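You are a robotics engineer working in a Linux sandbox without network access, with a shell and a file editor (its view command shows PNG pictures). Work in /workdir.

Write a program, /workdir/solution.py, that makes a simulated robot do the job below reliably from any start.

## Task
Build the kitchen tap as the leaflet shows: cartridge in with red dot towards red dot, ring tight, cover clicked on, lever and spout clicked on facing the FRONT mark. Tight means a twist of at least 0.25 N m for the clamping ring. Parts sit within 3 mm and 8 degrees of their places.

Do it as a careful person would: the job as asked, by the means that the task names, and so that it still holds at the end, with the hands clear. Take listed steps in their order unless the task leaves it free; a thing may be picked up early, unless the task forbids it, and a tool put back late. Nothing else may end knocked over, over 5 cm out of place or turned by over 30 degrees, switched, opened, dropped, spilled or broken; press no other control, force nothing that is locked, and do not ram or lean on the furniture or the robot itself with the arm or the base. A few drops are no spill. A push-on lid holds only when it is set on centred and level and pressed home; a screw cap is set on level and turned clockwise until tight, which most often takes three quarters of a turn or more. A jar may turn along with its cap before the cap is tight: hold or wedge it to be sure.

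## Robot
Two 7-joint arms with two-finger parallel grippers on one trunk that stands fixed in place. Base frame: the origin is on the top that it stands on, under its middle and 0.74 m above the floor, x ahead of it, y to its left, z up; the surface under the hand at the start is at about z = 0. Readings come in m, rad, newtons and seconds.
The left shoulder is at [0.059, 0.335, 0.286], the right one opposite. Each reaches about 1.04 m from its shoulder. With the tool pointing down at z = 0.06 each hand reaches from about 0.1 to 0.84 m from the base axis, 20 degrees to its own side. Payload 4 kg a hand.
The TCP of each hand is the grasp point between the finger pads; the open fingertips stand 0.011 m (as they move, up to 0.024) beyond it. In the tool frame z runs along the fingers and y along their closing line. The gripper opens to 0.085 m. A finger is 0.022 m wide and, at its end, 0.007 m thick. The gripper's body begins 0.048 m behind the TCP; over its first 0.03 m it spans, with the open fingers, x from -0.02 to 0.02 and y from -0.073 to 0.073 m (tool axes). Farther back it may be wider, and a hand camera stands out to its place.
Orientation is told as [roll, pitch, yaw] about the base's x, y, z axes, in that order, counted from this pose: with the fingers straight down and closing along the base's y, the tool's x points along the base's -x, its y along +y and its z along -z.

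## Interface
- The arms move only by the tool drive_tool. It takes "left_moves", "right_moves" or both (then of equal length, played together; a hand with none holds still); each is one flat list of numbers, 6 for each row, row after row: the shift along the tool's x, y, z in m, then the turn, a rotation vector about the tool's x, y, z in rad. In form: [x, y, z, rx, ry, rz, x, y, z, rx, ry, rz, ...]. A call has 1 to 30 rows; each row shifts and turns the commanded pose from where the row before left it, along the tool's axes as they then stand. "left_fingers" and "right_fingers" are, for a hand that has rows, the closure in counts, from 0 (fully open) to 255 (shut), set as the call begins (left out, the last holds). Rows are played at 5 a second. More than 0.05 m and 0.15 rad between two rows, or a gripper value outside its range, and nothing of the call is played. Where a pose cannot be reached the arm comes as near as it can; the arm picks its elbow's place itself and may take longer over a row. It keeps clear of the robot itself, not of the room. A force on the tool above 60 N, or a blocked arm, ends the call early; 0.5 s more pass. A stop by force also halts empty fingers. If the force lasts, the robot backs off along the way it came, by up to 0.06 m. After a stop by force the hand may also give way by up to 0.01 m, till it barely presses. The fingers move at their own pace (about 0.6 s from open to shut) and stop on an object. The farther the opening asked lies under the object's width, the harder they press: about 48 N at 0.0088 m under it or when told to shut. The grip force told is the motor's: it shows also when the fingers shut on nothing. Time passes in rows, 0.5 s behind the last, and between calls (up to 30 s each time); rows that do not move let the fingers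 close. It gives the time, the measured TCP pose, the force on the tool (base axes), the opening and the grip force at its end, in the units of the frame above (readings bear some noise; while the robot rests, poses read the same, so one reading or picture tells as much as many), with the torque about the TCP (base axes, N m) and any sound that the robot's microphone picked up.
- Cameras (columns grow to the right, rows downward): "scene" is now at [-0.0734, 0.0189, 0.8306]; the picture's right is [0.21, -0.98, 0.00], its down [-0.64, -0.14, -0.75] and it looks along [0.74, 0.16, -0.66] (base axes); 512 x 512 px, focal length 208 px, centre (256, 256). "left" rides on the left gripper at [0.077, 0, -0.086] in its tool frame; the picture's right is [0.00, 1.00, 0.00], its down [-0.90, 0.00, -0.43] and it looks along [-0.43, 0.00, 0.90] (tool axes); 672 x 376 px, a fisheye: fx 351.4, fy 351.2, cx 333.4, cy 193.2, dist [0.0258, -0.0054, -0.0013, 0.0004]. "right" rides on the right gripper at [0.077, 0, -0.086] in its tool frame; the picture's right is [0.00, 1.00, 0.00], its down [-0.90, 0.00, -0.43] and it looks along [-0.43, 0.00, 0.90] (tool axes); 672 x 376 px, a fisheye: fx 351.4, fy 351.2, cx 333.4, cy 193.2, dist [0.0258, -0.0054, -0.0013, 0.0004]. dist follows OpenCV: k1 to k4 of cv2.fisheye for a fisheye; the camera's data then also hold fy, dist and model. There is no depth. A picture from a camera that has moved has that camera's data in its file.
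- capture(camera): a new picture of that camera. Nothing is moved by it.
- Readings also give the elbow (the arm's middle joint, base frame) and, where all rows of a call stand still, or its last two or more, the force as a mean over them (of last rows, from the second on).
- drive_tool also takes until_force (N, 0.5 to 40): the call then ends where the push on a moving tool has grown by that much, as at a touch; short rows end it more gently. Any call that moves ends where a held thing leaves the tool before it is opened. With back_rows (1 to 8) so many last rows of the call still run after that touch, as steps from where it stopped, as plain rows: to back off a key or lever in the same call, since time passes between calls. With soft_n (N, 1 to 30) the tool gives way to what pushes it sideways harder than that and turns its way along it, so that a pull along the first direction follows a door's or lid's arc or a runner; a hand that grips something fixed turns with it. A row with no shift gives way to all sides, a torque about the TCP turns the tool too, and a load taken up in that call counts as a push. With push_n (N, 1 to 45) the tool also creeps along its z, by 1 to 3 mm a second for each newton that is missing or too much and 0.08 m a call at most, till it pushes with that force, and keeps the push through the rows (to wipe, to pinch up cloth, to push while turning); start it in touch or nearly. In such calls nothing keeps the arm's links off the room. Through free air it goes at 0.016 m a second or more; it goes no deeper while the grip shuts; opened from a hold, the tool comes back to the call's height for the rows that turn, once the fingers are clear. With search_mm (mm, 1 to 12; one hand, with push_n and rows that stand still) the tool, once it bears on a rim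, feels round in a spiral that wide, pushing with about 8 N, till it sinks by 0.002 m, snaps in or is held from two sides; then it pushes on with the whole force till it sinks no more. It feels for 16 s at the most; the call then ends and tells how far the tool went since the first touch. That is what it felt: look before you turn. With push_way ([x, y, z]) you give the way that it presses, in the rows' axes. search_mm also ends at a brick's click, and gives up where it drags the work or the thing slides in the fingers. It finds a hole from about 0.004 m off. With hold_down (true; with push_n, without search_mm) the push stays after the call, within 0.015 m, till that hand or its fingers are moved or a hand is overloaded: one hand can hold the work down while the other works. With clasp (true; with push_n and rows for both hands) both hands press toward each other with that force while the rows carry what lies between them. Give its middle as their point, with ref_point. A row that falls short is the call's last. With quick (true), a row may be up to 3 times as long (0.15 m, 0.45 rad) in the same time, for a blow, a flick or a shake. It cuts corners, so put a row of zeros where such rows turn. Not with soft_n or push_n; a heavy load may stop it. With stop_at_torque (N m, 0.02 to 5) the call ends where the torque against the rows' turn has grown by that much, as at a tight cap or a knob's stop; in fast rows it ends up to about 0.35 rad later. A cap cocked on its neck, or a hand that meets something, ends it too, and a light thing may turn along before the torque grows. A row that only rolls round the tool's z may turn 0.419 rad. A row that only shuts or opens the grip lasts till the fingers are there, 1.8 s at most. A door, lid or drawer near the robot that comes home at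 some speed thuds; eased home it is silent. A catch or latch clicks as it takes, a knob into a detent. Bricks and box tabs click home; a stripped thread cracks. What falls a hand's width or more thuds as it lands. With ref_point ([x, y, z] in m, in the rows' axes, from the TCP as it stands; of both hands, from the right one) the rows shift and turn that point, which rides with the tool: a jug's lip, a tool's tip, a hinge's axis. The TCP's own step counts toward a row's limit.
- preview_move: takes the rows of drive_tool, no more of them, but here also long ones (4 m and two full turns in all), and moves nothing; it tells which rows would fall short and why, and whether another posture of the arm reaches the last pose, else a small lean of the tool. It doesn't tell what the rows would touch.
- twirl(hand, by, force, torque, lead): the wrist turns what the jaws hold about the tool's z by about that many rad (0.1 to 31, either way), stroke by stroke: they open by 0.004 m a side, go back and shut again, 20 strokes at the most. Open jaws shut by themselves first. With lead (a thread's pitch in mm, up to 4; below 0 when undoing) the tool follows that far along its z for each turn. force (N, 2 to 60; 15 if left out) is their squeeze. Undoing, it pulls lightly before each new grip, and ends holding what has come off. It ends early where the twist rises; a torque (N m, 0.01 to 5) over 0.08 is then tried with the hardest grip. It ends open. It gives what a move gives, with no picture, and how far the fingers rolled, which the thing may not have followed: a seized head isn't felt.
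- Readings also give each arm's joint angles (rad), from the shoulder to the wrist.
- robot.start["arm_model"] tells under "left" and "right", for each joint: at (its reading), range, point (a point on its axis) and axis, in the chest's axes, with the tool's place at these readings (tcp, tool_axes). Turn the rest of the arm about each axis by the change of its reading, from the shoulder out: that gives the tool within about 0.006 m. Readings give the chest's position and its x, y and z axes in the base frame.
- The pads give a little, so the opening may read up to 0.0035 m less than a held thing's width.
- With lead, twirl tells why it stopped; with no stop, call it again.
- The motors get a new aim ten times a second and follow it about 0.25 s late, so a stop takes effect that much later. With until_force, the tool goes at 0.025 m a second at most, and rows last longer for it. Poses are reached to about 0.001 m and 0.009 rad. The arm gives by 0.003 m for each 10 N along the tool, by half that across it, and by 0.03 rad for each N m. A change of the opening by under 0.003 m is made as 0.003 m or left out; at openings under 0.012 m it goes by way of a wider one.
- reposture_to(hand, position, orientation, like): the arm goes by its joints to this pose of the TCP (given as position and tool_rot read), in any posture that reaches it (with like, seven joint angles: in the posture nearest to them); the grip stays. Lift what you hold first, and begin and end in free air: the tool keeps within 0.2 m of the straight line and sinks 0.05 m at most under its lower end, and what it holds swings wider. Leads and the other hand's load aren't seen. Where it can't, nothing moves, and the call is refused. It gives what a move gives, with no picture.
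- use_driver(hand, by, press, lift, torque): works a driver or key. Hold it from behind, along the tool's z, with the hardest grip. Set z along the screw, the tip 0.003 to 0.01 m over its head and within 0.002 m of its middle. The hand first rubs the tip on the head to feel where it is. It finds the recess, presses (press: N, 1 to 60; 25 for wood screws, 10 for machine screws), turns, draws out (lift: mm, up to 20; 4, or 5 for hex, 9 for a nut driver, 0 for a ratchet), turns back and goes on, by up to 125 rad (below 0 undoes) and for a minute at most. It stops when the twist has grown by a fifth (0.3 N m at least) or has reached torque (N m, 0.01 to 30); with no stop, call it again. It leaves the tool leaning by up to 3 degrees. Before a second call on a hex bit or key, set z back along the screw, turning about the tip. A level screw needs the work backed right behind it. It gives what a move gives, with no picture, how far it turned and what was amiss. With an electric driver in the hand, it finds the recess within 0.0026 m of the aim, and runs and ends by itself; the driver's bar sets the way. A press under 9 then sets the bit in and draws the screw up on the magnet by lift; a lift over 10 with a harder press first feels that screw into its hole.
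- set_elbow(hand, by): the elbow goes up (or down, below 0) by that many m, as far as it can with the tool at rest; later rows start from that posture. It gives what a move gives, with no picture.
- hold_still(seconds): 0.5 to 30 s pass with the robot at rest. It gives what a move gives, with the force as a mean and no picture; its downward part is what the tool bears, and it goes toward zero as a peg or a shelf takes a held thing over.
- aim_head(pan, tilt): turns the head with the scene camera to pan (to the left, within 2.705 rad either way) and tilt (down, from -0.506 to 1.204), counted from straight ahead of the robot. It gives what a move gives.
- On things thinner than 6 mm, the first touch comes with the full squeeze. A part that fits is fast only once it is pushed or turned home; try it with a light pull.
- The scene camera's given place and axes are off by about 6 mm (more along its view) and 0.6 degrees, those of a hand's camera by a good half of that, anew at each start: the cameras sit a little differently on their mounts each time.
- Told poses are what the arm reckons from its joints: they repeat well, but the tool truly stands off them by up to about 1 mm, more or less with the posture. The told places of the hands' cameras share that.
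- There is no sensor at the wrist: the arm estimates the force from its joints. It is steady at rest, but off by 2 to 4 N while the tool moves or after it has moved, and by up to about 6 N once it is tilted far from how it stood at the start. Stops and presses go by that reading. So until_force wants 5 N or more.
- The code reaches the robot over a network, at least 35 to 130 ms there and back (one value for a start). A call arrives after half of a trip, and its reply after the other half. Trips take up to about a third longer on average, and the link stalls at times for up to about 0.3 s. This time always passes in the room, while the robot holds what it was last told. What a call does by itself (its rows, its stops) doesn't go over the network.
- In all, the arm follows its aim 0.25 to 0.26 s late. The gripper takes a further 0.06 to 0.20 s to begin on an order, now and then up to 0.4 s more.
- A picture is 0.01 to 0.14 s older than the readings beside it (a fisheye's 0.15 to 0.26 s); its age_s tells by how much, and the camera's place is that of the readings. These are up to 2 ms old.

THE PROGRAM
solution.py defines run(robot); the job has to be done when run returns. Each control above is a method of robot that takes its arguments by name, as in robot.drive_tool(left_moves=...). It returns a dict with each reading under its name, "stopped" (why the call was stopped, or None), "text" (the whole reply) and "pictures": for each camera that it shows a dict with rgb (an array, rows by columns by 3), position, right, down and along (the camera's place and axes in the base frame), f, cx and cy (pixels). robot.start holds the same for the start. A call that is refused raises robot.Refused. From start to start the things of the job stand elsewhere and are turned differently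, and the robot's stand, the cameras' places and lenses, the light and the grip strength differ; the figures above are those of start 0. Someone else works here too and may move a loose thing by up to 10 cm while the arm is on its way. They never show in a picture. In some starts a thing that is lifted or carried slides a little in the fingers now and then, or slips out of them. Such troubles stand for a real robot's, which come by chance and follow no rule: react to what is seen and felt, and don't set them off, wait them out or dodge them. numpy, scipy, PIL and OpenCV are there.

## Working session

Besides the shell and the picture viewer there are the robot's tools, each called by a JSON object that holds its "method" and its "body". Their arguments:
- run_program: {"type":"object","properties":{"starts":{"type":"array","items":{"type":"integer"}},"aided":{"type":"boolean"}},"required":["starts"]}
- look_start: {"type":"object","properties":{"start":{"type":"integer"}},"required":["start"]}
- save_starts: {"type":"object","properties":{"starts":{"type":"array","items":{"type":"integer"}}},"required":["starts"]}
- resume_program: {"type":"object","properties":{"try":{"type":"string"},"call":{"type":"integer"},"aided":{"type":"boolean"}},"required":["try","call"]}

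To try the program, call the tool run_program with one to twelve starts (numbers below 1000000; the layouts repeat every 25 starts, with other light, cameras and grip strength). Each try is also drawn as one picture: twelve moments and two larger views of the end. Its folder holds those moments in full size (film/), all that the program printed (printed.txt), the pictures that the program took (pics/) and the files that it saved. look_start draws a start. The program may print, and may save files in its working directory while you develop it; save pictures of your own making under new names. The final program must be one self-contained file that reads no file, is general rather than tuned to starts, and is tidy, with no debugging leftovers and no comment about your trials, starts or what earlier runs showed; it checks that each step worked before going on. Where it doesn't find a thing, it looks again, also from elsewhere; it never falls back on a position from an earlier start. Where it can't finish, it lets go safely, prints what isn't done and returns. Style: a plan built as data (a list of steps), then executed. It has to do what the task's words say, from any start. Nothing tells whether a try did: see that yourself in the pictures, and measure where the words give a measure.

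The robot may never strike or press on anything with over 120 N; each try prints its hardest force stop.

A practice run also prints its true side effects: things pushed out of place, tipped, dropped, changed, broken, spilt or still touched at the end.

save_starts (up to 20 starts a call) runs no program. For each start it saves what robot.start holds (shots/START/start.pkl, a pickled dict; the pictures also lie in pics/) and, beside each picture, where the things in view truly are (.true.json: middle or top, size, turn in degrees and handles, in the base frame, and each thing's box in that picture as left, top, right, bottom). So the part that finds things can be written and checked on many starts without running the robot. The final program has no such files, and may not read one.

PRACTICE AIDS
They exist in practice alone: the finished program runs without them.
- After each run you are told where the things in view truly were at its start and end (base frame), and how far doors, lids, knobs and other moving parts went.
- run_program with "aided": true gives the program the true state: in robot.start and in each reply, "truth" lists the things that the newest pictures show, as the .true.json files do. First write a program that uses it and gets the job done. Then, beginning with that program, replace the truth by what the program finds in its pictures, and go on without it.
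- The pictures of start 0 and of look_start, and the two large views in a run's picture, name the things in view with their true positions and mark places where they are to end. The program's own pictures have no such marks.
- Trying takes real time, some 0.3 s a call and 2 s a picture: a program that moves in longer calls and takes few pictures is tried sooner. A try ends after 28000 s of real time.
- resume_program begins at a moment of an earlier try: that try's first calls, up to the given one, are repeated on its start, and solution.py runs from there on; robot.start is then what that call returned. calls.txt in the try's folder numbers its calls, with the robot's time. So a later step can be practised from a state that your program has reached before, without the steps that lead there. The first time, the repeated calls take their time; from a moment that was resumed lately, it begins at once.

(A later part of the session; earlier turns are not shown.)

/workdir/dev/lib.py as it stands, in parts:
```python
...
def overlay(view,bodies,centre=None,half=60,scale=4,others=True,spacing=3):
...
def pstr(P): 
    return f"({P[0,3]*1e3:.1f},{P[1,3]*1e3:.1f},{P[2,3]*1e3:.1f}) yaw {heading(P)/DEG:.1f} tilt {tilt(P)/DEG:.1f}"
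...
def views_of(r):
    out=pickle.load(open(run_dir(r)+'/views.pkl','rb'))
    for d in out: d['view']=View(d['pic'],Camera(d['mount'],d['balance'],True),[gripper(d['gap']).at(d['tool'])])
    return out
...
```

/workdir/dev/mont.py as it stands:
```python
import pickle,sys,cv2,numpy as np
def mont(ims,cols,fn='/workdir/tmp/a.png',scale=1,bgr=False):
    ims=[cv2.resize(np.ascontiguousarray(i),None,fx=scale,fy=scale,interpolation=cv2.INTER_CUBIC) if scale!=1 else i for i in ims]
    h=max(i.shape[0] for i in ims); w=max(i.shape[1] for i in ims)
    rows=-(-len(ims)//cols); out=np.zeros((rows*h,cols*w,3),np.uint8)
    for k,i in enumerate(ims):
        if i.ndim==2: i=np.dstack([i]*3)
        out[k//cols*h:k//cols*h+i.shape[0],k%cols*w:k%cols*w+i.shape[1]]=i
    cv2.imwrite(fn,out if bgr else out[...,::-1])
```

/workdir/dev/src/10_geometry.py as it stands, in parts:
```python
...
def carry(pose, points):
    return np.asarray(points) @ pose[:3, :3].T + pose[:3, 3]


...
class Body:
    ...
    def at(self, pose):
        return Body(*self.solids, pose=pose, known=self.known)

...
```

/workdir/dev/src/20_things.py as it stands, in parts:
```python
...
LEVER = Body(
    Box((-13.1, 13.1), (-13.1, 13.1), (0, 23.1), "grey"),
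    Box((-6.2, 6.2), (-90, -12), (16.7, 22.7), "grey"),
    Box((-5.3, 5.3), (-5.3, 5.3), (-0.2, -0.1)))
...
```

```bash
cd /workdir; cat dev/src/40_motion.py dev/src/50_bench.py
```

```text
# ---------------------------------------------------------------------------- arms and hands

TOOL_DOWN = turn(Y, np.pi)
LINK_RADIUS = 0.055
FULL_GAP = 0.085
TABLE = Body(Box((-600, 1400), (-1000, 1000), (-50, 0)))
TRUNK = Body(Pipe(60, [(0, 0, 0), (-80, 0, 850)]))


def zyz_angles(turns, flipped):
    """The angles about z, y and z that make each turn; flipped picks the other of the two sets."""
    angles = np.c_[np.arctan2(turns[:, 1, 2], turns[:, 0, 2]),
                   np.arccos(np.clip(turns[:, 2, 2], -1, 1)),
                   np.arctan2(turns[:, 2, 1], -turns[:, 2, 0])]
    other = (angles * (1, -1, 1) + (2 * np.pi, np.pi, 2 * np.pi)) % (2 * np.pi) - np.pi
    return np.where(flipped, other, angles)


class Arm:
    """Where joint angles put an arm, and which joint angles reach a pose."""

    CHOICES = grid(np.arange(-80, 81, 10) * DEG, (0, 1), (0, 1))
    JOINT_ROOM = np.array([0.25, 0.15, 0.25, 0.2, 0.25, 0.12, 0.3])

    def __init__(self, start, side):
        model = start["arm_model"][side]
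        chest = frame(start["chest position"], np.transpose(start["chest axes"]))
        self.read_at = np.array(model["at"])
        self.points = carry(chest, model["point"])
        self.axes = unit(model["axis"] @ chest[:3, :3].T)
        self.tool = chest @ frame(model["tcp"], np.transpose(model["tool_axes"]))
        self.low, self.high = np.transpose(model["range"])
        (self.upright,), (links,) = self.forward(np.zeros((1, 7)))
        self.shoulder = links[0]
        self.lengths = np.diff(np.r_[links[:, 2], self.upright[2, 3]])
        nudged = self.forward(np.eye(7) * 0.1)[0]
        self.signs = np.sign([twist(pose @ inverse(self.upright))[3:].sum() for pose in nudged])
        self.outward = np.sign(self.shoulder[1])

    def forward(self, joints):
        """The tool's pose and the places of shoulder, elbow and wrist for rows of angles."""
        pose, places = np.eye(4), []
        for point, axis, angles in zip(self.points, self.axes, (joints - self.read_at).T):
            step = np.tile(np.eye(4), (len(joints), 1, 1))
            step[:, :3, :3] = Rotation.from_rotvec(np.outer(angles, axis)).as_matrix()
            step[:, :3, 3] = point - step[:, :3, :3] @ point
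            pose = pose @ step
            places.append((pose @ np.r_[point, 1])[:, :3])
        return pose @ self.tool, np.stack(places[1::2], 1)

    def solutions(self, pose):
        """Joint angles for every swivel of the elbow and every branch; NaN where they don't do."""
        upper, lower, hand = self.lengths
        swivel, flip_shoulder, flip_wrist = self.CHOICES.T[..., None]
        line = np.tile(pose[:3, 3] - hand * pose[:3, 2] - self.shoulder, (len(swivel), 1))
        for _ in range(3):
            squared = (line ** 2).sum(1, keepdims=True)
            bend = np.arccos(np.clip((squared - upper ** 2 - lower ** 2) / (2 * upper * lower), -1, 1))
            rise = np.arctan2(lower * np.sin(bend), upper + lower * np.cos(bend))
            left = unit(np.cross(Z, line))
            out = np.cross(unit(line), left) * np.cos(swivel) + left * np.sin(swivel)
            along, hinge = unit(line) * np.cos(rise) + out * np.sin(rise), np.cross(out, unit(line))
            upper_arm = np.stack([np.cross(hinge, along), hinge, along], -1)
            forearm = upper_arm @ Rotation.from_rotvec(bend * Y).as_matrix()
            wrist = forearm.transpose(0, 2, 1) @ pose[:3, :3] @ self.upright[:3, :3].T
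            joints = self.signs * np.c_[zyz_angles(upper_arm, flip_shoulder), bend,
                                        zyz_angles(wrist, flip_wrist)]
            miss = pose[:3, 3] - self.forward(joints)[0][:, :3, 3]
            line = line + miss
        usable = ((joints > self.low + self.JOINT_ROOM) & (joints < self.high - self.JOINT_ROOM)
                  & (np.linalg.norm(miss, axis=1, keepdims=True) < 0.008))
        return np.where(usable.all(1, keepdims=True), joints, np.nan)

    def postures(self, poses):
        """Ways to pass through nearby poses in one posture, with how awkward each is."""
        joints = np.array([self.solutions(pose) for pose in poses])
        room = np.minimum(joints - self.low, self.high - joints)[..., ::2]
        awkward = (np.exp(-room / 0.35).sum(-1) * 3
                   + 2 * np.exp(-(joints[..., [1, 5]] / 0.35) ** 2).sum(-1)
                   + 2 * np.exp(-joints[..., 3] / 0.4)).max(0)
        awkward += (self.CHOICES[:, 0] * self.outward - 0.25) ** 2
        usable = np.isfinite(awkward) & (np.abs(np.diff(joints, axis=0)) < 1.7).all((0, 2))
        return joints[:, usable], awkward[usable]

    def link_points(self, joints):
        shoulder, elbow, wrist = np.moveaxis(self.forward(joints)[1], 1, 0)
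        return np.stack([shoulder + (elbow - shoulder) * part for part in (0.5, 0.65, 0.8)]
                        + [elbow + (wrist - elbow) * part for part in np.linspace(0, 1, 7)], 1)


def clearance(points, bodies, within=0.03):
    """The least distance of each set of points from the bodies, up to a limit."""
    return np.min([np.full(points.shape[:-2], within)]
                  + [body.nearness(points, within).min(-1) for body in bodies], axis=0)


def along_poses(poses, points):
    poses = np.asarray(poses)
    return points @ poses[:, :3, :3].transpose(0, 2, 1) + poses[:, None, :3, 3]


@functools.lru_cache(64)
def finger_points(gap, step):
    body = gripper(gap)
    return np.vstack([body.skin(step)] + [box.corners() for box in body.solids])


def has_room(poses, gaps, obstacles):
    """Whether the hand, at each of the openings, touches nothing at any of the poses."""
    if clearance(along_poses(poses, WRIST.skin(0.012)), obstacles, 0.01).min() < 0.007:
        return False
    return all(clearance(along_poses(poses, finger_points(gap, step)), obstacles, 0.003).min() > MM
               for step in (0.03, 0.005) for gap in gaps)


def between(first, last, count):
    step = twist(inverse(first) @ last)
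    return [first @ untwist(step * part) for part in np.linspace(0, 1, count + 1)[1:]]


class Unreachable(Setback):
    """A move could not be begun."""


class Unclear(Setback):
    """A picture does not show what it should."""


class Missing(Setback):
    """A thorough search has failed."""


class Slip(Setback):
    """A part has left the fingers."""

    def __init__(self, part, body):
        super().__init__(f"the {part.name} slipped out of the fingers")
        self.part, self.body = part, body


class Link:
    """The robot, its newest readings and the snaps that it has heard."""

    def __init__(self, robot):
        self.robot, self.readings, self.snaps = robot, robot.start, 0

    def call(self, control, **arguments):
        try:
            self.readings = getattr(self.robot, control)(**arguments)
        except self.robot.Refused as refusal:
            raise Unreachable(f"{control} was refused: {refusal}") from None
        self.snaps += any("heard" in line and ("snap" in line or "click" in line)
                          for line in self.readings["text"].splitlines())
        return self.readings

    def picture(self, camera):
        return self.robot.capture(camera=camera)["pictures"][camera]


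@dataclass
class Load:
    """A part in a hand, with its pose in the tool's frame."""
    part: Part
    hold: np.ndarray
    width: float

    @property
    def grip(self):
        return Grip(inverse(self.hold), self.width)


class Hand:
    def __init__(self, link, side):
        self.link, self.side = link, side
        self.arm = Arm(link.readings, side)
        self.camera = Camera()
        self.load = None
        self.lens = inverse(self.pose) @ View(link.readings["pictures"][side], self.camera, ()).told

    def reading(self, name):
        return np.array(self.link.readings[f"{self.side}_{name}"], float)

    @property
    def pose(self):
        axes = Rotation.from_euler("xyz", self.reading("tool_rot")).as_matrix()
        return frame(self.reading("position"), axes) @ TOOL_DOWN

    @property
    def joints(self):
        return self.reading("joint angles")

    @property
    def gap(self):
        return float(np.clip(self.reading("finger_gap"), 0, FULL_GAP))

    @property
    def push(self):
        """How hard the tool bears down."""
        return self.reading("ft_force")[2]

    def bodies(self):
        links = self.arm.forward(self.joints[None])[1][0] / MM
        return [Body(Pipe(LINK_RADIUS / MM, [links[0] * (1, 1, 0), *links])),
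                WRIST.at(self.pose), gripper(self.gap).at(self.pose)]

    @property
    def held(self):
        """What it holds, where that now is."""
        return self.load.part.shape.at(self.pose @ self.load.hold)

    def do(self, control, **arguments):
        """Runs a control and makes sure that the load is still there. Tells why it was stopped."""
        stopped = self.link.call(control, **arguments)["stopped"]
        if self.load and self.gap < 0.6 * self.load.width - 2 * MM:
            lost, self.load = Slip(self.load.part, self.held), None
            raise lost
        return stopped

    def drive(self, rows, **options):
        moves = {f"{self.side}_moves": [float(number) for number in np.ravel(rows)]}
        return self.do("drive_tool", **moves, **options)

    def slide(self, pose, step=0.02, **options):
        """Moves straight to a pose. Tells why it was stopped, if it was."""
        distance, angle = apart(self.pose, pose)
        poses = [self.pose, *between(self.pose, pose, int(max(distance / step, angle / 0.1)) + 1)]
        rows = [twist(inverse(first) @ second) for first, second in zip(poses, poses[1:])]
        for first in range(0, len(rows), 30):
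            stopped = self.drive(rows[first:first + 30], **options)
            if stopped:
                return stopped
        return None

    def settle(self, seconds=0.7):
        self.do("hold_still", seconds=seconds)

    def rise(self, height):
        self.slide(shift(0, 0, height) @ self.pose)

    def bear_down(self, force, seconds=1, **options):
        """Pushes straight down. The push stays until the next move takes it back."""
        way = (-Z @ self.pose[:3, :3]).tolist()
        self.drive(np.zeros((int(5 * seconds), 6)), push_n=force, push_way=way, **options)

    def line_up(self, pose):
        """Goes to a nearby pose in free air as exactly as the readings allow."""
        for _ in range(4):
            self.settle(0.5)
            distance, angle = apart(self.pose, pose)
            if distance < 0.15 * MM and angle < 0.2 * DEG:
                return
            self.slide(pose)

    def fingers(self, gap):
        counts = int(round(255 * (1 - np.clip(gap / FULL_GAP, 0, 1))))
        self.drive(np.zeros(6), **{f"{self.side}_fingers": counts})

    def reposture(self, pose, joints):
        angles = Rotation.from_matrix((pose @ TOOL_DOWN)[:3, :3]).as_euler("xyz")
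        stopped = self.do("reposture_to", hand=self.side, position=pose[:3, 3].tolist(),
                          orientation=angles.tolist(), like=joints.tolist())
        if stopped or apart(self.pose, pose)[0] > 0.01:
            raise Setback(f"the {self.side} hand was stopped on its way ({stopped})")

    def vantage(self, target, distance, lean, azimuth):
        """The tool's pose from which its camera looks at a point."""
        out = (turn(Z, azimuth) @ turn(Y, lean))[:3, 2]
        right = -turn(Z, azimuth)[:3, 1]
        axes = np.c_[right, np.cross(right, out), -out]
        return frame(target + out * distance, axes) @ turn(X, -6 * DEG) @ inverse(self.lens)

    def postures(self, poses, obstacles):
        """Joint angles at the first pose from which all poses are reached, by rising cost."""
        joints, awkward = self.arm.postures(poses)
        if not len(awkward):
            return []
        links = np.hstack([self.arm.link_points(each) for each in joints])
        free = clearance(links, obstacles, 0.1) > LINK_RADIUS + 0.025
        cost = awkward + np.abs(joints[0] - self.joints) @ (0.4, 0.4, 0.4, 0.2, 0.3, 0.3, 0.1)
        return [(cost[index], joints[0, index]) for index in np.argsort(cost) if free[index]]

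    def hull(self):
        """Points all over the hand and what it holds, in the tool's frame."""
        points = [finger_points(self.gap, 0.015), WRIST.skin(0.03)]
        if self.load:
            points.append(self.load.part.shape.at(self.load.hold).skin(0.01))
        return np.vstack(points)

    def leg_is_clear(self, first, last, obstacles):
        joints = np.linspace(first, last, int(np.abs(last - first).max() / 0.06) + 5)
        poses = self.arm.forward(joints)[0]
        places = poses[:, :3, 3]
        line = Pipe(0, (places[[0, -1]] + [[0], [1e-6]]) / MM)
        if line.distance(places).max() > 0.17 or places[:, 2].min() < places[[0, -1], 2].min() - 0.04:
            return False
        links = clearance(self.arm.link_points(joints), obstacles, LINK_RADIUS + 0.02)
        if links.min() < min(links[0], links[-1]) - 0.005:
            return False
        room = clearance(along_poses(poses, self.hull()), obstacles, 0.03)
        gone = np.linalg.norm(places - places[0], axis=1)
        left = np.linalg.norm(places - places[-1], axis=1)
        wanted = np.minimum(0.028, np.minimum(room[0] + 0.1 * gone, room[-1] + 0.1 * left) - 0.003)
        return (room > wanted).all()

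    def routes(self, poses, obstacles):
        """Clear ways to the first pose, each a list of poses with joint angles; low ones first."""
        def raised(pose, joints, height):
            if pose[2, 3] > height - 0.02:
                return []
            above = shift(0, 0, height - pose[2, 3]) @ pose
            options = self.arm.solutions(above)
            change = np.nan_to_num(np.abs(options - joints).sum(1), nan=np.inf)
            return [(above, options[change.argmin()])] if change.min() < 3 else []

        postures = [joints for _, joints in self.postures(poses, obstacles)]
        tried = set()
        for choice in (postures[:1], postures[1:16:3]):
            for height, joints in itertools.product((0, 0.17, 0.23, 0.3, 0.38), choice):
                route = (raised(self.pose, self.joints, height) + raised(poses[0], joints, height)
                         + [(poses[0], joints)])
                stops = np.array([self.joints] + [angles for _, angles in route])
                if stops.tobytes() not in tried and all(
                        self.leg_is_clear(*leg, obstacles) for leg in zip(stops, stops[1:])):
                    yield route
                tried.add(stops.tobytes())

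    def reach(self, options, obstacles):
        """Goes to the first pose of the easiest option, and tells which that was, or None.

        An option is a cost and the poses that the hand has to be able to go on to.
        """
        ranked = sorted((cost + posture[0], index) for index, (cost, poses) in enumerate(options)
                        for posture in self.postures(poses, obstacles)[:1])
        for _, index in ranked[:8]:
            for route in itertools.islice(self.routes(options[index][1], obstacles), 4):
                try:
                    for pose, joints in route:
                        self.reposture(pose, joints)
                    return index
                except Unreachable:
                    continue
        return None


# ---------------------------------------------------------------------------- the bench

# How readily a fit shifts (mm) and turns (degrees) a body along and about x, y and z.
FLAT_GIVE = (10, 10, 1, 0.2, 0.2, 5)
LOOSE_GIVE = (4, 4, 4, 8, 8, 10)
SPIN_GIVE = (1, 1, 1, 2, 2, 15)
CLOSE_GIVE = (1, 1, 0.4, 0.5, 0.5, 1)
SLAB_GIVE = (1, 1, 1, 0.1, 0.1, 0.2)
GRIP_GIVE = (1.5, 0.4, 0.5, 0.7, 2, 1.5)
SLIDE_GIVE = (3, 1, 3, 2, 6, 4)

# The support from which a thing is worth a closer look, and from which it counts as seen.
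LIKELY, SURE = 0.2, 0.3


class Bench:
    """What stands where on the table, as last seen."""

    def __init__(self):
        self.places = {}
        self.fitted = []
        self.unexplored = []

    def seat(self, part):
        return self.places[slab] @ part.seat

    def body(self, thing):
        return thing.shape.at(self.seat(thing) if thing in self.fitted else self.places[thing])

    def things(self, *without):
        return [thing for thing in self.places if thing not in without]

    def sight(self, views, *without, more=()):
        return Sight(views, [*map(self.body, self.things(*without)), *more])

    def obstacles(self, *without):
        return [TABLE, *self.unexplored] + [
            thing.room.at(self.places[thing]) if thing.room else self.body(thing)
            for thing in self.things(*without)]

    def offset(self, part, pose):
        """How far a pose of a part is from its seat: sideways, in height and in angle."""
        off = inverse(self.seat(part)) @ pose
        angle = tilt(off) if part.is_round else apart(off, np.eye(4))[1]
        return np.linalg.norm(off[:2, 3]), off[2, 3], angle

    def has_entered(self, part):
        aside, height, angle = self.offset(part, self.places[part])
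        return aside < 2.5 * MM and height < part.entry - 2.5 * MM and angle < 7 * DEG

    def could_lie(self, thing, body):
        """Whether a body would rest on something where it is, and not stick in it."""
        skin = body.skin(0.004 if thing in PARTS else 0.02)
        others = [TABLE, *map(self.body, self.things(thing))]
        room = np.min([other.nearness(skin, 0.01) for other in others], axis=0)
        printed = leaflet in self.things(thing) and np.mean(
            leaflet.room.at(self.places[leaflet]).distance(skin) < 0) > 0.5
        return room.min() < 5 * MM and np.mean(room < -3 * MM) < 0.1 and not printed

    def candidates(self, thing, views, centre, half, cell=2.5 * MM):
        """Where in a square a thing may be, with the support for each place; the best first."""
        sight = self.sight(views, thing)
        slices = Field(sight, centre, half, cell)
        seeds = [seed for up in thing.ups for seed in slices.sweep(
            thing.shape, resting(up), thing.floors, thing.is_round and abs(up[2]) == 1)]
        seeds += [thing.shape.at(pose) for pose in self.usual_poses(thing)
                  if np.abs(pose[:2, 3] - centre[:2]).max() < half]
        give, spin_give = (LOOSE_GIVE, SPIN_GIVE) if thing in PARTS else (FLAT_GIVE, FLAT_GIVE)
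        bodies = [sight.fit(seed, give) for seed in seeds]
        rated = [(sight.support(body), body) for body in bodies if self.could_lie(thing, body)]
        kept = []
        for support, body in sorted(rated, key=lambda pair: -pair[0]):
            if support > LIKELY / 2 and all(np.linalg.norm(body.middle - other.middle) > 0.02
                                            for _, other in kept):
                body = sight.best_fit([body.at(body.pose @ turn(Z, angle))
                                       for angle in around(thing.spins)], spin_give)
                kept.append((sight.support(body), body))
        return sorted([pair for pair in kept if pair[0] > LIKELY], key=lambda pair: -pair[0])

    def usual_poses(self, thing):
        poses = [self.places[thing]] if thing in self.places else []
        if thing in PARTS:
            poses += [self.seat(thing) @ shift(0, 0, part * thing.entry) for part in (0, 0.5, 1)]
            if thing.holder is not None:
                poses.append(self.places[thing.board] @ thing.holder)
        return poses

    def note(self, thing, views, centre, half, cell=2.5 * MM):
        """Notes a thing at its likeliest place in the pictures. Tells whether it has one."""
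        found = self.candidates(thing, views, centre, half, cell)
        if found:
            self.places[thing] = found[0][1].pose
        return bool(found)

    def refresh(self, views, centre):
        """Follows whatever near a point is no longer where it was."""
        for thing in self.things(leaflet, *self.fitted):
            body, sight = self.body(thing), self.sight(views, thing)
            if (np.linalg.norm(body.middle - centre) < 0.22
                    and sight.support(sight.fit(body, CLOSE_GIVE)) < SURE):
                self.note(thing, views, body.middle, 0.15)

    def search_spots(self, part, first):
        """Points around which to look for a part, in order."""
        spots = [first] + [self.body(thing).middle for thing in (part.board, slab, *BOARDS)]
        spots += [first + 0.2 * way for way in level_ways(6)]
        kept = []
        for spot in spots:
            if all(np.linalg.norm(spot[:2] - other[:2]) > 0.08 for other in kept):
                kept.append(np.r_[spot[:2], 0.02])
        return kept

    def free_spots(self, part, near):
        """Places on the boards with room around them; near and roomy ones first."""
        on_board = grid(spread(-0.07, 0.07, 0.028), spread(-0.1, 0.1, 0.028), [BOARD_TOP])
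        spots = np.vstack([carry(self.places[board], on_board) for board in BOARDS])
        others = [fixture.at(self.places[board]) for board, fixture in zip(BOARDS, (RAILS, PEGS))]
        others += [self.body(thing) for thing in self.things(part, *BOARDS)]
        room = clearance(spots[:, None] + 0.01 * Z, others, 0.07)
        order = np.argsort(np.linalg.norm(spots - near, axis=1) - 4 * room)
        return spots[order][room[order] > 0.03]
```

```bash
cd /workdir; cat dev/src/60_lookout.py dev/src/80_plan.py dev/log.py dev/lib.py
```

```text
# ---------------------------------------------------------------------------- looking

HEAD_AIMS = [(0, 0.85), (0, 1.1), (0.5, 0.85), (-0.5, 0.85), (0, 0.6)]
PARK_HEIGHT = 0.42
UNSEEN = Body(Box((150, 1400), (-1000, 1000), (-50, 300)))

# Standpoints of a hand's camera: its distance, its lean and its azimuth (in degrees, from the
# way that the arm reaches), and how far aside of the target it aims.
SLAB_VIEWS = [(0.27, 15, -130, 0.03, 0), (0.23, 40, -75, 0, 0.04), (0.21, 20, -20, -0.03, 0),
              (0.24, 42, 30, 0, -0.04), (0.21, 22, 80, 0.02, 0.02), (0.25, 35, 130, 0, 0)]
WIDE_VIEWS = [(0.34, 18, azimuth, 0, 0) for azimuth in (110, 0, -110)]
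CLOSE_VIEWS = [(0.16, 35, azimuth, 0, 0) for azimuth in (-70, 70)]


class Lookout:
    """Works with one hand at a time and keeps the bench up to date."""

    def __init__(self, robot):
        self.link = Link(robot)
        self.hands = [Hand(self.link, side) for side in ("left", "right")]
        self.hand = None
        self.bench = Bench()

    def obstacles(self, *without):
        idle = [body for hand in self.hands if hand is not self.hand for body in hand.bodies()]
        return [*self.bench.obstacles(*without), TRUNK, *idle]

    def hands_for(self, point):
        """Both hands, the handier for a point first."""
        return sorted(self.hands, key=lambda hand: np.linalg.norm(point - hand.arm.shoulder)
                      - 0.1 * (hand is self.hand))

    def park(self):
        """Takes the hand at work out to its own side, above everything."""
        if self.hand is None:
            return
        side = self.hand.arm.outward
        options = [(0, [shift(0.36, 0.48 * side, PARK_HEIGHT) @ turn(Z, yaw * side * DEG) @ TOOL_DOWN])
                   for yaw in (-90, -45, -135)]
        if self.hand.reach(options, self.obstacles()) is None:
            raise Setback(f"the {self.hand.side} hand finds no way aside")
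        self.hand = None

    def use(self, hand):
        if self.hand is not hand:
            self.park()
            self.hand = hand
        if not hand.camera.calibrated:
            self.learn_camera()

    def look(self):
        hand = self.hand
        hand.settle()
        blinds = [gripper(hand.gap).at(hand.pose)] + [each.bodies()[0] for each in self.hands]
        return View(self.link.picture(hand.side), hand.camera, blinds)

    def views(self, target, standpoints, margin=0):
        """Pictures of a point from standpoints, or from near them where they can't be reached."""
        hand, obstacles, views = self.hand, self.obstacles(), []
        if hand.gap < FULL_GAP - 2 * MM:
            hand.fingers(FULL_GAP)
        outward = np.arctan2(*(target - hand.arm.shoulder)[1::-1])
        for distance, lean, azimuth, *aside in standpoints:
            options = []
            for turned, farther in itertools.product((0, 20, -20, 40, -40, 65, -65), (0, 0.04, 0.1)):
                pose = hand.vantage(target + (*aside, 0), distance + margin + farther, lean * DEG,
                                    outward + (azimuth + turned) * DEG)
                if clearance(carry(pose, hand.hull()), obstacles) > 0.025:
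                    options.append((abs(turned) / 10 + farther * 60, [pose]))
            if hand.reach(options, obstacles) is not None:
                views.append(self.look())
        if len(views) < 2:
            raise Unreachable("the hand finds no standpoints to look from")
        return views

    def learn_camera(self):
        """Calibrates the hand's camera on the slab, and then places the slab exactly."""
        bench, centre, views = self.bench, self.bench.body(slab).middle, []
        for margin in (0, 0.03):
            views += self.views(centre, SLAB_VIEWS, margin)
            balance_colours(views, bench.body(slab))
            if bench.note(slab, views[:3], centre, 0.14, 4 * MM) and calibrate(views, bench.body(slab)):
                bench.places[slab] = bench.sight(views, slab).fit(bench.body(slab), FLAT_GIVE).pose
                balance_colours(views, bench.body(slab))
                return
        raise Setback(f"the {self.hand.side} camera could not be calibrated")

    def overview(self):
        """Finds the leaflet and the slab with the head's camera; gives the boards' poses."""
        bench, camera, ahead = self.bench, Camera(), np.array([0.45, 0, 0])
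        bench.places, bench.unexplored = {}, [UNSEEN]
        for hand in self.hands:
            hand.rise(PARK_HEIGHT - hand.pose[2, 3])
        for self.hand in self.hands:
            self.park()
        bench.unexplored = []
        for pan, tilt_down in HEAD_AIMS:
            self.link.call("aim_head", pan=pan, tilt=tilt_down)
            self.hands[0].settle()
            arms = [body for hand in self.hands for body in hand.bodies()]
            views = [View(self.link.picture("scene"), camera, arms)]
            if all(thing in bench.places or bench.note(thing, views, ahead, 0.7, 6 * MM)
                   for thing in (leaflet, slab)):
                balance_colours(views, bench.body(slab))
                found = bench.candidates(any_board, views, bench.body(slab).middle, 0.55, 6 * MM)
                boards = [body.pose for _, body in found]
                others = [pose for pose in boards if apart(pose, boards[0])[0] > 0.18]
                if others:
                    return [boards[0], others[0]]
        raise Setback("the slab, the boards and the leaflet were not all found")

    def take_stock(self):
        """Finds the slab, tells the boards apart and notes where the parts lie."""
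        bench, surveys = self.bench, []
        boards = sorted(self.overview(), key=lambda pose: -pose[1, 3])
        bench.unexplored = [BOARD_ROOM.at(pose) for pose in boards]
        for pose in boards:
            views = self.survey(pose[:3, 3])
            found = bench.candidates(any_board, views, pose[:3, 3], 0.2, 4 * MM)
            if not found:
                raise Setback("a board is not where it seemed to be")
            pose = found[0][1].pose
            surveys.append((bench.sight(views).support(PEGS.at(pose)), pose, views))
        surveys.sort(key=lambda survey: survey[0])
        bench.places.update({board: pose for board, (_, pose, _) in zip(BOARDS, surveys)})
        bench.unexplored = []
        for part in PARTS:
            _, pose, views = surveys[BOARDS.index(part.board)]
            if not bench.note(part, views, pose[:3, 3], 0.24) and part.holder is not None:
                bench.places[part] = pose @ part.holder

    def survey(self, centre):
        self.use(self.hands_for(centre)[0])
        return self.views(centre, WIDE_VIEWS)

    def examine(self, part, guess):
        """Looks closely where a part is thought to be, and notes it if it is seen there."""
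        bench = self.bench
        self.use(self.hands_for(guess.middle)[0])
        size = np.linalg.norm(guess.skin(0.01) - guess.middle, axis=1).max()
        views = self.views(guess.middle, CLOSE_VIEWS, size)
        if apart(guess.pose, bench.seat(part))[0] < 0.05:
            bench.places[slab] = bench.sight(views, slab).fit(bench.body(slab), SLAB_GIVE).pose
        bench.places[part] = guess.pose
        for support, body in bench.candidates(part, views, guess.middle, size + 0.04)[:1]:
            if support > SURE and np.linalg.norm(body.middle - guess.middle) < 0.03:
                bench.places[part] = body.pose
                return True
        del bench.places[part]
        return False

    def find(self, part, near=None):
        """Notes exactly how a part lies. If it isn't where it was, it is searched for."""
        bench = self.bench
        if part in bench.places:
            guess = bench.body(part)
            near = guess.middle
            if self.examine(part, guess):
                return
        for centre in bench.search_spots(part, bench.body(part.board).middle if near is None else near):
            try:
                views = self.survey(centre)
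                bench.refresh(views, centre)
                for _, guess in bench.candidates(part, views, centre, 0.24)[:2]:
                    bench.places[part] = guess.pose
                    if self.examine(part, guess):
                        return
            except Unreachable:
                continue
        raise Missing(f"the {part.name} is nowhere to be seen")


# ---------------------------------------------------------------------------- the plan

@dataclass
class Step:
    goal: str
    part: Part
    fasten: Callable
    options: dict = field(default_factory=dict)


PLAN = [
    Step("cartridge in, red dot towards red dot", cartridge, Fitter.push_home),
    Step("clamping ring tight", ring, Fitter.screw_tight),
    Step("cover clicked on", cover, Fitter.press_home, {"gap": 0.031}),
    Step("lever clicked on, facing FRONT", lever, Fitter.press_home, {"gap": 0}),
    Step("spout clicked in, facing FRONT", spout, Fitter.push_home),
]
ATTEMPTS = 10


def perform(fitter, step):
    """Takes a part from wherever it is to being fast in its place."""
    part, bench = step.part, fitter.bench
    for _ in range(4):
        fitter.find(part, fitter.lost_at.pop(part, None))
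        if bench.has_entered(part):
            break
        fitter.clicked.discard(part)
        if fitter.fetch(part):
            fitter.insert(part)
            break
        fitter.turn_over(part)
    else:
        raise Setback(f"the {part.name} will not stand upright")
    step.fasten(fitter, part, **step.options)
    fitter.inspect(part)
    bench.fitted.append(part)


def persist(fitter, action, *arguments):
    """Tries an action till it works. Tells whether it did."""
    trouble = None
    for _ in range(ATTEMPTS):
        try:
            if trouble:
                fitter.recover(trouble)
            action(fitter, *arguments)
            return True
        except Setback as setback:
            print(f"Setback: {setback}")
            if isinstance(setback, Missing) and isinstance(trouble, Missing):
                break
            trouble = setback
    return False


def withdraw(fitter):
    fitter.recover(None)
    fitter.park()


def run(robot):
    fitter = Fitter(robot)
    left_to_do = list(PLAN)
    if persist(fitter, Fitter.take_stock):
        while left_to_do and persist(fitter, perform, left_to_do[0]):
            print(f"Done: {left_to_do.pop(0).goal}")
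    persist(fitter, withdraw)
    for step in left_to_do:
        print(f"NOT done: {step.goal}")


# ---- dev logging
import pickle, time, traceback
_LOG=[]; _F=[None]; _T0=time.process_time(); _AID=[False]; _TRUE={}
_NAMES={'cartridge':'tap cartridge','clamping ring':'clamping ring','cover':'tap cover','lever':'tap lever','spout':'tap spout','slab':'tap slab'}
def _t(): return f"[{_F[0].link.readings['t']:.0f}s c{_F[0].link.calls}]"
def _p(P): return f"({P[0,3]*1e3:.1f},{P[1,3]*1e3:.1f},{P[2,3]*1e3:.1f}) y{heading(P)/DEG:.1f} t{tilt(P)/DEG:.1f}"
def _w(P): v=twist(P); return '['+' '.join(f'{x:.1f}' for x in np.r_[v[:3]/MM,v[3:]/DEG])+']'
def _note(*a): _LOG.append(('text',' '.join(map(str,(_t(),*a)))))
def _wrap(cls,name,after=None,before=None):
    f=getattr(cls,name)
    def g(self,*a,**k):
        s=before(self,*a,**k) if before else None
        r=f(self,*a,**k)
        if after: after(self,r,s,*a,**k)
        return r
    setattr(cls,name,g)
Link.calls=0
def _call(self,r,s,control,**k):
    self.calls+=1
    if r['stopped'] or 'heard' in r['text']: _note('  !',control,str(r['stopped'])[:110],[l for l in r['text'].splitlines() if 'heard' in l])
_wrap(Link,'call',_call)
def _picture(self,camera):
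    r=self.robot.capture(camera=camera); self.calls+=1
    for x in r.get('truth') or []: _TRUE[x['name']]=x
    return r['pictures'][camera]
Link.picture=_picture
def _look(self,v,s):
    h=self.hand
    _LOG.append(('view',dict(call=self.link.calls,side=h.side,pic=v.picture,tool=h.pose,gap=h.gap,mount=h.camera.mount.copy(),balance=h.camera.balance.copy(),
        load=h.load and (h.load.part.name,h.load.hold.copy()),places={t.name:self.bench.body(t).pose for t in self.bench.places},truth=dict(_TRUE),by=traceback.extract_stack()[-4].name+'/'+traceback.extract_stack()[-3].name)))
_wrap(Lookout,'look',_look)
_wrap(Bench,'candidates',lambda self,r,s,thing,views,*a:_note('cand',thing.name,f'{time.process_time()-s:.1f}s',*[f'{sp:.2f} {_p(b.pose)}' for sp,b in r[:2]]),lambda *a:time.process_time())
_wrap(Lookout,'learn_camera',lambda self,r,s:_note('camera',self.hand.side,_w(self.hand.camera.mount),'slab',_p(self.bench.places[slab])))
_wrap(Fitter,'take',lambda self,r,s,part,holds:_note('took',part.name,self.hand.side,f'gap {self.hand.gap*1e3:.1f} lean {tilt(self.hand.pose@TOOL_DOWN)/DEG:.0f} hover-fit',_w(inverse(s)@self.bench.places[part]),len(holds),'holds'),lambda self,part,holds:self.bench.places[part])
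def _hold(self,r,s,view):
    h=self.hand; _note('hold',_w(h.load.hold@inverse(s)),f'support {self.bench.sight([view],h.load.part).support(h.held):.2f}')
_wrap(Fitter,'check_hold',_hold,lambda self,view:self.hand.load.hold)
_wrap(Fitter,'aim',lambda self,r,s:_note('  seat',_w(inverse(s)@self.bench.seat(self.hand.load.part)),f'h {self.held_height()*1e3:.1f}'),lambda self:self.bench.seat(self.hand.load.part))
def _bear(self,r,s,force,seconds=1,**k):
    f=_F[0]; off=_w(inverse(f.bench.seat(self.load.part))@self.held.pose) if self.load else f'tips {(self.pose[2,3]-finger_reach(self.gap))*1e3:.1f}'
    _note('  bear',force,*k,self.reading('ft_force'),off)
_wrap(Hand,'bear_down',_bear)
_wrap(Fitter,'insert',lambda self,r,s,part:_note('entered',part.name,_w(inverse(self.bench.seat(part))@self.hand.held.pose),self.hand.reading('ft_force')))
_wrap(Lookout,'examine',lambda self,r,s,part,guess:r and apart(self.bench.seat(part),self.bench.places[part])[0]<.05 and _note('seen',part.name,_w(inverse(self.bench.seat(part))@self.bench.places[part])))
_wrap(Fitter,'turn_over',None,lambda self,part:print(_t(),'turn over',part.name,_p(self.bench.places[part])))
_wrap(Fitter,'recover',None,lambda self,s:s and (print(_t()),_note('SETBACK',s)))
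_wrap(Fitter,'__init__',lambda self,r,s,robot:_F.__setitem__(0,self))
_run=run
def run(robot):
    try: _run(robot)
    finally:
        print(_t(),f'cpu {time.process_time()-_T0:.0f}s')
        open('log.txt','w').write('\n'.join(x for k,x in _LOG if k=='text')+'\n')
        pickle.dump([x for k,x in _LOG if k=='view'],open('views.pkl','wb'))
import sys,glob,pickle,json,time; sys.path.insert(0,'/workdir/dev')
for _f in sorted(glob.glob('/workdir/dev/src/*.py')): exec(compile(open(_f).read(),_f,'exec'))
from mont import mont
np.set_printoptions(precision=2,suppress=True,linewidth=170)
def overlay(view,bodies,centre=None,half=60,scale=4,others=True,spacing=3):
    im=np.asarray(view.picture['rgb'])
    if centre is None: x0=y0=0; crop=im
    else:
        u=view.project(np.asarray(centre,float)); x0=int(np.clip(u[0]-half,0,im.shape[1]-2*half)); y0=int(np.clip(u[1]-half,0,im.shape[0]-2*half)); crop=im[y0:y0+2*half,x0:x0+2*half]
    out=cv2.resize(np.ascontiguousarray(crop),None,fx=scale,fy=scale,interpolation=cv2.INTER_CUBIC)
    for k,b in enumerate(bodies):
        L=Sight([view],[o for o in bodies if o is not b] if others else []).outline(view,b,spacing)
        for p in view.project(L[:,:3]):
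            cv2.circle(out,(int(((p[0]-x0+.5)*scale-.5)*16),int(((p[1]-y0+.5)*scale-.5)*16)),int(16*max(.6,scale/4)),[(0,255,0),(255,0,255),(0,255,255),(255,0,0)][k%4],-1,cv2.LINE_AA,4)
    return out
def tpose(t,name):
    x=t[name]; c=np.array(x['centre']); a=x['yaw']*DEG; P=shift(c)@turn(Z,a)
    off={'tap slab':(0,0,-.047),'tap cartridge':(0,0,-.0335),'clamping ring':(0,0,-.007),'tap cover':(0,0,-.009),'tap lever':(0,.0385,-.0115),'tap spout':(0,.062,-.072)}.get(name)
    if off is None: off=(0,0,-c[2])
    if name in('tap spout','tap lever'): P=P@turn(X,x['tilt']*DEG)
    return P@shift(off)
def pstr(P): 
    return f"({P[0,3]*1e3:.1f},{P[1,3]*1e3:.1f},{P[2,3]*1e3:.1f}) yaw {heading(P)/DEG:.1f} tilt {tilt(P)/DEG:.1f}"
def layout(n): return {x['name']:x for x in json.load(open(f'/workdir/shots/{n%25}/pics/000_scene.true.json'))['things']}
def load17(n,h):
    S=pickle.load(open(f'/workdir/runs/017_start{n}/shots.pkl','rb')); m,b,P=pickle.load(open('/workdir/tmp/cal17.pkl','rb'))[n,h]
    cam=Camera(m,b,True); V={}
    for s in S:
        if s['cam']==h: V.setdefault(s['tag'],[]).append(View(s['pic'],cam,[gripper(s['gap']).at(s['tool'])]))
    return V,P
NAMES={'cartridge':'tap cartridge','clamping ring':'clamping ring','cover':'tap cover','lever':'tap lever','spout':'tap spout','slab':'tap slab'}
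THING={t.name:t for t in PARTS+[slab,leaflet]+BOARDS}
def run_dir(r): return sorted(glob.glob(f'/workdir/runs/{r}*'))[0]
def views_of(r):
    out=pickle.load(open(run_dir(r)+'/views.pkl','rb'))
    for d in out: d['view']=View(d['pic'],Camera(d['mount'],d['balance'],True),[gripper(d['gap']).at(d['tool'])])
    return out
def bench_of(d):
    b=Bench(); b.places={THING[k]:v for k,v in d['places'].items()}; return b
def w6(P): v=twist(P); return '['+' '.join(f'{x:5.1f}' for x in np.r_[v[:3]/MM,v[3:]/DEG])+']'
```

```bash
cd /workdir; cat dev/src/70_fitter.py
```

```text
# ---------------------------------------------------------------------------- handling

GUARD = 12          # N: a touch that ends an approach
MOST_LEAN = 76 * DEG
HOVER = 0.06        # above a seat, a part is clear of the tap
TIGHT = 0.4         # N m
PRESSES = (12, 20, 27, 33, 39, 45, 45)


@dataclass
class Hold:
    """A grip that the hand has room for, with its opening and the poses on its way."""
    grip: Grip
    gap: float
    poses: list
    cost: float
    up: np.ndarray


def standoff(part, grip):
    """How far the tool has to draw back from a grip to be clear of the part."""
    behind = carry(inverse(grip.tool), part.shape.skin(0.004))[:, 2].min()
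    return max(0.05, finger_reach(grip.width) - behind + 0.022)


def laid(part, up, spot, yaw):
    """The pose of a part that lies on a spot with one of its own directions up."""
    body = part.shape.at(turn(Z, yaw) @ resting(up))
    return shift(spot - (*body.middle[:2], body.creases(8)[:, 2].min())) @ body.pose


class Fitter(Lookout):
    """Takes parts, turns them over, sets them in and makes them fast."""

    def __init__(self, robot):
        super().__init__(robot)
        self.clicked = set()
        self.lost_at = {}

    # ---- planning

    def hold_at(self, hand, part, pose, grip, cost=0, up=Z):
        """How a hand gets to a grip on a part that has a pose, or None."""
        tool, obstacles = pose @ grip.tool, self.bench.obstacles(part)
        way = [tool @ shift(0, 0, -back) for back in np.linspace(standoff(part, grip), 0, 6)]
        lifted = shift(0, 0, HOVER) @ tool
        poses = [way[0], tool, lifted]
        if has_room([tool, lifted], [grip.width], obstacles) and hand.postures(poses, obstacles):
            for spare in (0.024, 0.010):
                if has_room(way, [grip.width + spare], obstacles + [part.shape.at(pose)]):
                    return Hold(grip, grip.width + spare, poses, cost + 4 * (spare < 0.02), up)
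        return None

    def holds(self, hand, part, pose, grips, ups=(Z,)):
        """Holds by which a part can be taken from a pose and brought to stand with an up."""
        rated = []
        for grip in grips:
            tool, pointing = pose @ grip.tool, grip.tool[:3, 2]
            up = min(ups, key=pointing.dot)
            leans = np.arccos(np.clip([-tool[2, 2], -up @ pointing], -1, 1))
            askew = abs(tool[2, 1]) + abs(up @ grip.tool[:3, 1])
            if leans.max() < MOST_LEAN and askew < 0.45:
                rated.append((grip.cost + 4 * leans @ leans + 10 * askew, grip, up))
        for cost, grip, up in sorted(rated, key=lambda each: each[0]):
            hold = self.hold_at(hand, part, pose, grip, cost, up)
            if hold:
                yield hold

    def seatings(self, hand, part, grip):
        """The tool's poses above the seat and at it, for each turn that will do."""
        obstacles = self.bench.obstacles(part)
        for angle in around(12) if part.is_round else [0]:
            poses = [self.bench.seat(part) @ turn(Z, angle) @ shift(0, 0, height) @ grip.tool
                     for height in (HOVER, part.entry - 4 * MM)]
            if has_room(poses, [grip.width], obstacles) and hand.postures(poses, obstacles):
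                yield poses

    def rests(self, hand, part, grip, up, near):
        """Poses to set a part down in, from which it can be taken on again."""
        others = self.bench.obstacles(part)
        for spot, yaw in itertools.product(self.bench.free_spots(part, near)[:6], around(8)):
            pose = laid(part, up, spot, yaw)
            body = part.shape.at(pose)
            if (clearance(body.skin(0.006) + 0.006 * Z, others) > 0.005
                    and self.hold_at(hand, part, pose, grip)
                    and any(self.holds(hand, part, pose, part.grips + part.handles))):
                yield pose

    # ---- taking and letting go

    def take(self, part, holds):
        """Closes the hand on a part by the easiest of the holds."""
        hand, bench = self.hand, self.bench
        choice = hand.reach([(hold.cost, hold.poses) for hold in holds], self.obstacles())
        if choice is None:
            raise Unreachable(f"the hand finds no way to the {part.name}")
        grip = holds[choice].grip
        hand.fingers(holds[choice].gap)
        sight = bench.sight([self.look()], part)
        body = sight.fit(bench.body(part), CLOSE_GIVE)
        if sight.support(body) < LIKELY:
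            raise Setback(f"the {part.name} is no longer where it was")
        bench.places[part] = body.pose
        if hand.slide(body.pose @ grip.tool, until_force=GUARD):
            raise Setback(f"the hand met something on its way to the {part.name}")
        hand.line_up(body.pose @ grip.tool)
        hand.fingers(0)
        if not -4 * MM < hand.gap - grip.width < 2.5 * MM:
            raise Setback(f"the fingers missed the {part.name}")
        hand.load = Load(part, inverse(grip.tool), grip.width)

    def lift(self):
        del self.bench.places[self.hand.load.part]
        self.hand.rise(HOVER)

    def release(self):
        hand = self.hand
        load, hand.load = hand.load, None
        self.bench.places[load.part] = hand.pose @ load.hold
        hand.fingers(load.width + 0.012)
        return load

    def let_go(self):
        if self.hand.load:
            load = self.release()
            self.hand.slide(self.hand.pose @ shift(0, 0, -standoff(load.part, load.grip)))

    def check_hold(self, view):
        """Measures how the part sits between the fingers; it may have slid."""
        hand, load = self.hand, self.hand.load
        sight, expected = self.bench.sight([view], load.part), hand.held
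        pivot = hand.pose @ shift(0, 0, finger_reach(load.width) - 5 * MM)
        slides = [pivot @ shift(across, 0, along) @ turn(Y, angle) @ inverse(pivot)
                  for across, along, angle in grid((-4 * MM, 0, 4 * MM), np.arange(-4, 9, 4) * MM,
                                                   (-9 * DEG, 0, 9 * DEG))]
        steady = sight.fit(expected, GRIP_GIVE, pivot)
        slid = sight.best_fit([expected.at(slide @ expected.pose) for slide in slides], SLIDE_GIVE, pivot)
        body = slid if sight.support(slid) > 1.15 * sight.support(steady) else steady
        if sight.support(body) < LIKELY:
            raise Unclear(f"it is not clear how the {load.part.name} sits in the hand")
        load.hold = inverse(hand.pose) @ body.pose

    def set_down(self, poses):
        """Lets go of the held part in the first of the poses that the hand gets to."""
        hand, load = self.hand, self.hand.load
        for pose in poses:
            path = [shift(0, 0, height) @ pose @ load.grip.tool for height in (HOVER, 0)]
            if hand.reach([(0, path)], self.obstacles(load.part)) is not None:
                with contextlib.suppress(Unclear):
                    self.check_hold(self.look())
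                hand.line_up(shift(0, 0, HOVER - 0.02) @ pose @ load.grip.tool)
                hand.slide(shift(0, 0, -MM) @ pose @ load.grip.tool, 0.004, until_force=GUARD)
                return self.let_go()
        raise Unreachable(f"there is no place to set the {load.part.name} down")

    def fetch(self, part):
        """Lifts a part by a grip that it can be fitted with. Tells whether there is one."""
        pose = self.bench.places[part]
        for hand in self.hands_for(pose[:3, 3]):
            holds = [hold for hold in itertools.islice(self.holds(hand, part, pose, part.grips), 12)
                     if any(self.seatings(hand, part, hold.grip))]
            if holds:
                self.use(hand)
                self.take(part, holds)
                self.lift()
                return True
        return False

    def turn_over(self, part):
        """Sets a part down on a free spot: upright, or else a quarter turn nearer to that."""
        pose = self.bench.places[part]
        for ups, hand in itertools.product(part.stands, self.hands_for(pose[:3, 3])):
            for hold in itertools.islice(self.holds(hand, part, pose, part.handles, ups), 6):
                rests = list(itertools.islice(self.rests(hand, part, hold.grip, hold.up, pose[:3, 3]), 4))
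                if rests:
                    self.use(hand)
                    self.take(part, [hold])
                    self.lift()
                    return self.set_down(rests)
        raise Unreachable(f"the {part.name} lies where it can't be taken")

    # ---- fitting

    def over_seat(self, height):
        load = self.hand.load
        return self.bench.seat(load.part) @ shift(0, 0, height) @ load.grip.tool

    def held_height(self):
        return self.bench.offset(self.hand.load.part, self.hand.held.pose)[1]

    def aim(self):
        """Measures the held part and the slab anew, in one picture."""
        hand, bench = self.hand, self.bench
        view = self.look()
        self.check_hold(view)
        sight = bench.sight([view], slab, hand.load.part, *bench.fitted,
                            more=[hand.held, *map(bench.body, bench.fitted)])
        body = sight.fit(bench.body(slab), SLAB_GIVE, bench.seat(hand.load.part))
        if sight.support(body) < LIKELY:
            raise Setback("the slab is no longer where it was")
        bench.places[slab] = body.pose

    def insert(self, part):
        """Carries the held part to the tap and enters it."""
        hand, load = self.hand, self.hand.load
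        options = [(0, poses) for poses in self.seatings(hand, part, load.grip)]
        choice = hand.reach(options, self.obstacles(part))
        if choice is None:
            raise Unreachable(f"the hand finds no way to the tap with the {part.name}")
        load.hold = inverse(options[choice][1][0]) @ self.bench.seat(part) @ shift(0, 0, HOVER)
        self.aim()
        for _ in range(3):
            hand.line_up(self.over_seat(max(self.held_height(), part.entry + 4 * MM)))
            hand.slide(self.over_seat(part.entry + 4 * MM), until_force=GUARD)
            self.aim()
            hand.line_up(self.over_seat(part.entry + 2.5 * MM))
            hand.slide(self.over_seat(part.entry - 5 * MM), 0.002, until_force=GUARD)
            hand.settle()
            if self.held_height() > part.entry - 2.5 * MM:
                hand.bear_down(10, search_mm=3)
            if self.held_height() < part.entry - 2.5 * MM:
                return
            hand.bear_down(1)
            hand.rise(0.008)
            self.aim()
        raise Setback(f"the {part.name} does not enter")

    def press(self, part):
        """Pushes harder and harder till the part clicks or, if it has no click, is down."""
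        hand, snaps = self.hand, self.link.snaps
        for force in PRESSES:
            hand.bear_down(force, soft_n=3)
            if self.link.snaps > snaps:
                self.clicked.add(part)
                break
            if not part.clicks and force > 25 and self.held_height() < MM:
                break
        hand.bear_down(1, seconds=2)

    def regrip(self, part):
        """Makes sure that the hand holds a part that has entered, and from above."""
        if self.hand.load and tilt(self.hand.pose @ TOOL_DOWN) > 25 * DEG:
            self.let_go()
            self.find(part)
        if not self.hand.load:
            if not self.bench.has_entered(part):
                raise Setback(f"the {part.name} has come out again")
            holds = self.holds(self.hand, part, self.bench.places[part], part.grips)
            self.take(part, list(itertools.islice(holds, 12)))
            self.hand.slide(self.over_seat(self.held_height()))

    def push_home(self, part):
        """Pushes a part home in the grip that holds it."""
        self.regrip(part)
        self.press(part)
        self.let_go()

    def press_home(self, part, gap):
        """Presses a part home with the fingertips on its top."""
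        hand, bench = self.hand, self.bench
        self.let_go()
        hand.fingers(gap)
        top = bench.body(part).skin(0.004)[:, 2].max() + finger_reach(gap)
        options = [(0, [shift(bench.seat(part)[:2, 3], top + above) @ turn(Z, yaw) @ TOOL_DOWN
                        for above in (0.035, 0.002)])
                   for yaw in heading(hand.pose @ TOOL_DOWN) + around(4)]
        choice = hand.reach(options, self.obstacles())
        if choice is None:
            raise Unreachable(f"the hand finds no way onto the {part.name}")
        hand.slide(options[choice][1][1], until_force=GUARD)
        self.press(part)
        hand.rise(0.04)

    def screw_tight(self, part):
        """Turns a part down its thread till the twist is well above what counts as tight."""
        hand = self.hand
        self.regrip(part)
        hand.bear_down(6, soft_n=3)
        hand.bear_down(1)
        height = self.held_height()
        self.release()
        grips = [self.bench.seat(part) @ turn(Z, angle) @ shift(0, 0, height) @ part.grips[0].tool
                 for angle in around(72)]
        hand.line_up(min(grips, key=lambda pose: apart(pose, hand.pose)[1]))
        stopped = hand.do("twirl", hand=hand.side, by=31, force=25, torque=TIGHT, lead=1.5)
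        hand.rise(0.05)
        self.bench.places[part] = self.bench.seat(part)
        if "torque asked for" not in str(stopped):
            raise Setback(f"the {part.name} is not tight yet")

    def inspect(self, part):
        """Makes sure that a part is at its place, and fast."""
        self.find(part)
        aside, height, angle = self.bench.offset(part, self.bench.places[part])
        if np.hypot(aside, height) > 2.3 * MM or angle > 5 * DEG:
            raise Setback(f"the {part.name} is {np.hypot(aside, height) / MM:.1f} mm and "
                          f"{angle / DEG:.0f} degrees off its place")
        if part.clicks and part not in self.clicked:
            raise Setback(f"the {part.name} has not clicked")

    def recover(self, setback):
        """Leaves the hand empty and in free air."""
        hand = self.hand
        if isinstance(setback, Slip):
            self.bench.places.pop(setback.part, None)
            self.lost_at[setback.part] = setback.body.middle
        if hand is None:
            return
        if hand.load:
            self.put_away()
        if clearance(carry(hand.pose, hand.hull()), self.obstacles()) < 0.02:
            hand.fingers(hand.gap + 0.012)
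            hand.slide(hand.pose @ shift(0, 0, -0.06))

    def put_away(self):
        hand, load, bench = self.hand, self.hand.load, self.bench
        part, near = load.part, hand.held.middle
        hand.bear_down(1, seconds=0.4)
        if part in bench.places or self.held_height() < part.entry - 2.5 * MM > bench.offset(part, hand.held.pose)[0]:
            return self.let_go()
        hand.rise(0.04)
        up = min((up for ups in part.stands for up in ups), key=load.grip.tool[:3, 2].dot)
        holder = [] if part.holder is None else [bench.places[part.board] @ part.holder]
        self.set_down(itertools.chain(self.rests(hand, part, load.grip, up, near), holder))
```

```bash
cd /workdir; cat dev/mont.py; cat > tmp/v1.py <<'E'
exec(open('/workdir/dev/lib.py').read())
V=views_of('019')
ims=[]
for i in (47,48,49,50):
    d=V[i]; v=d['view']
    P=d['places'].get('lever') if not d['load'] else d['tool']@d['load'][1]
    b=LEVER.at(P)
    print(i,d['by'],pstr(P))
    ims.append(overlay(v,[],carry(P,(0,-.02,.015)),110,3))
mont(ims,2)
E
python tmp/v1.py
```

```text
import pickle,sys,cv2,numpy as np
def mont(ims,cols,fn='/workdir/tmp/a.png',scale=1,bgr=False):
    ims=[cv2.resize(np.ascontiguousarray(i),None,fx=scale,fy=scale,interpolation=cv2.INTER_CUBIC) if scale!=1 else i for i in ims]
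    h=max(i.shape[0] for i in ims); w=max(i.shape[1] for i in ims)
    rows=-(-len(ims)//cols); out=np.zeros((rows*h,cols*w,3),np.uint8)
    for k,i in enumerate(ims):
        if i.ndim==2: i=np.dstack([i]*3)
        out[k//cols*h:k//cols*h+i.shape[0],k%cols*w:k%cols*w+i.shape[1]]=i
    cv2.imwrite(fn,out if bgr else out[...,::-1])
47 examine/views (399.4,201.7,17.7) yaw 84.9 tilt 3.2
48 examine/views (399.4,201.7,17.7) yaw 84.9 tilt 3.2
49 g/take (400.2,201.3,18.6) yaw 84.5 tilt 3.1
50 g/aim (482.4,43.2,169.3) yaw 94.3 tilt 0.0
```

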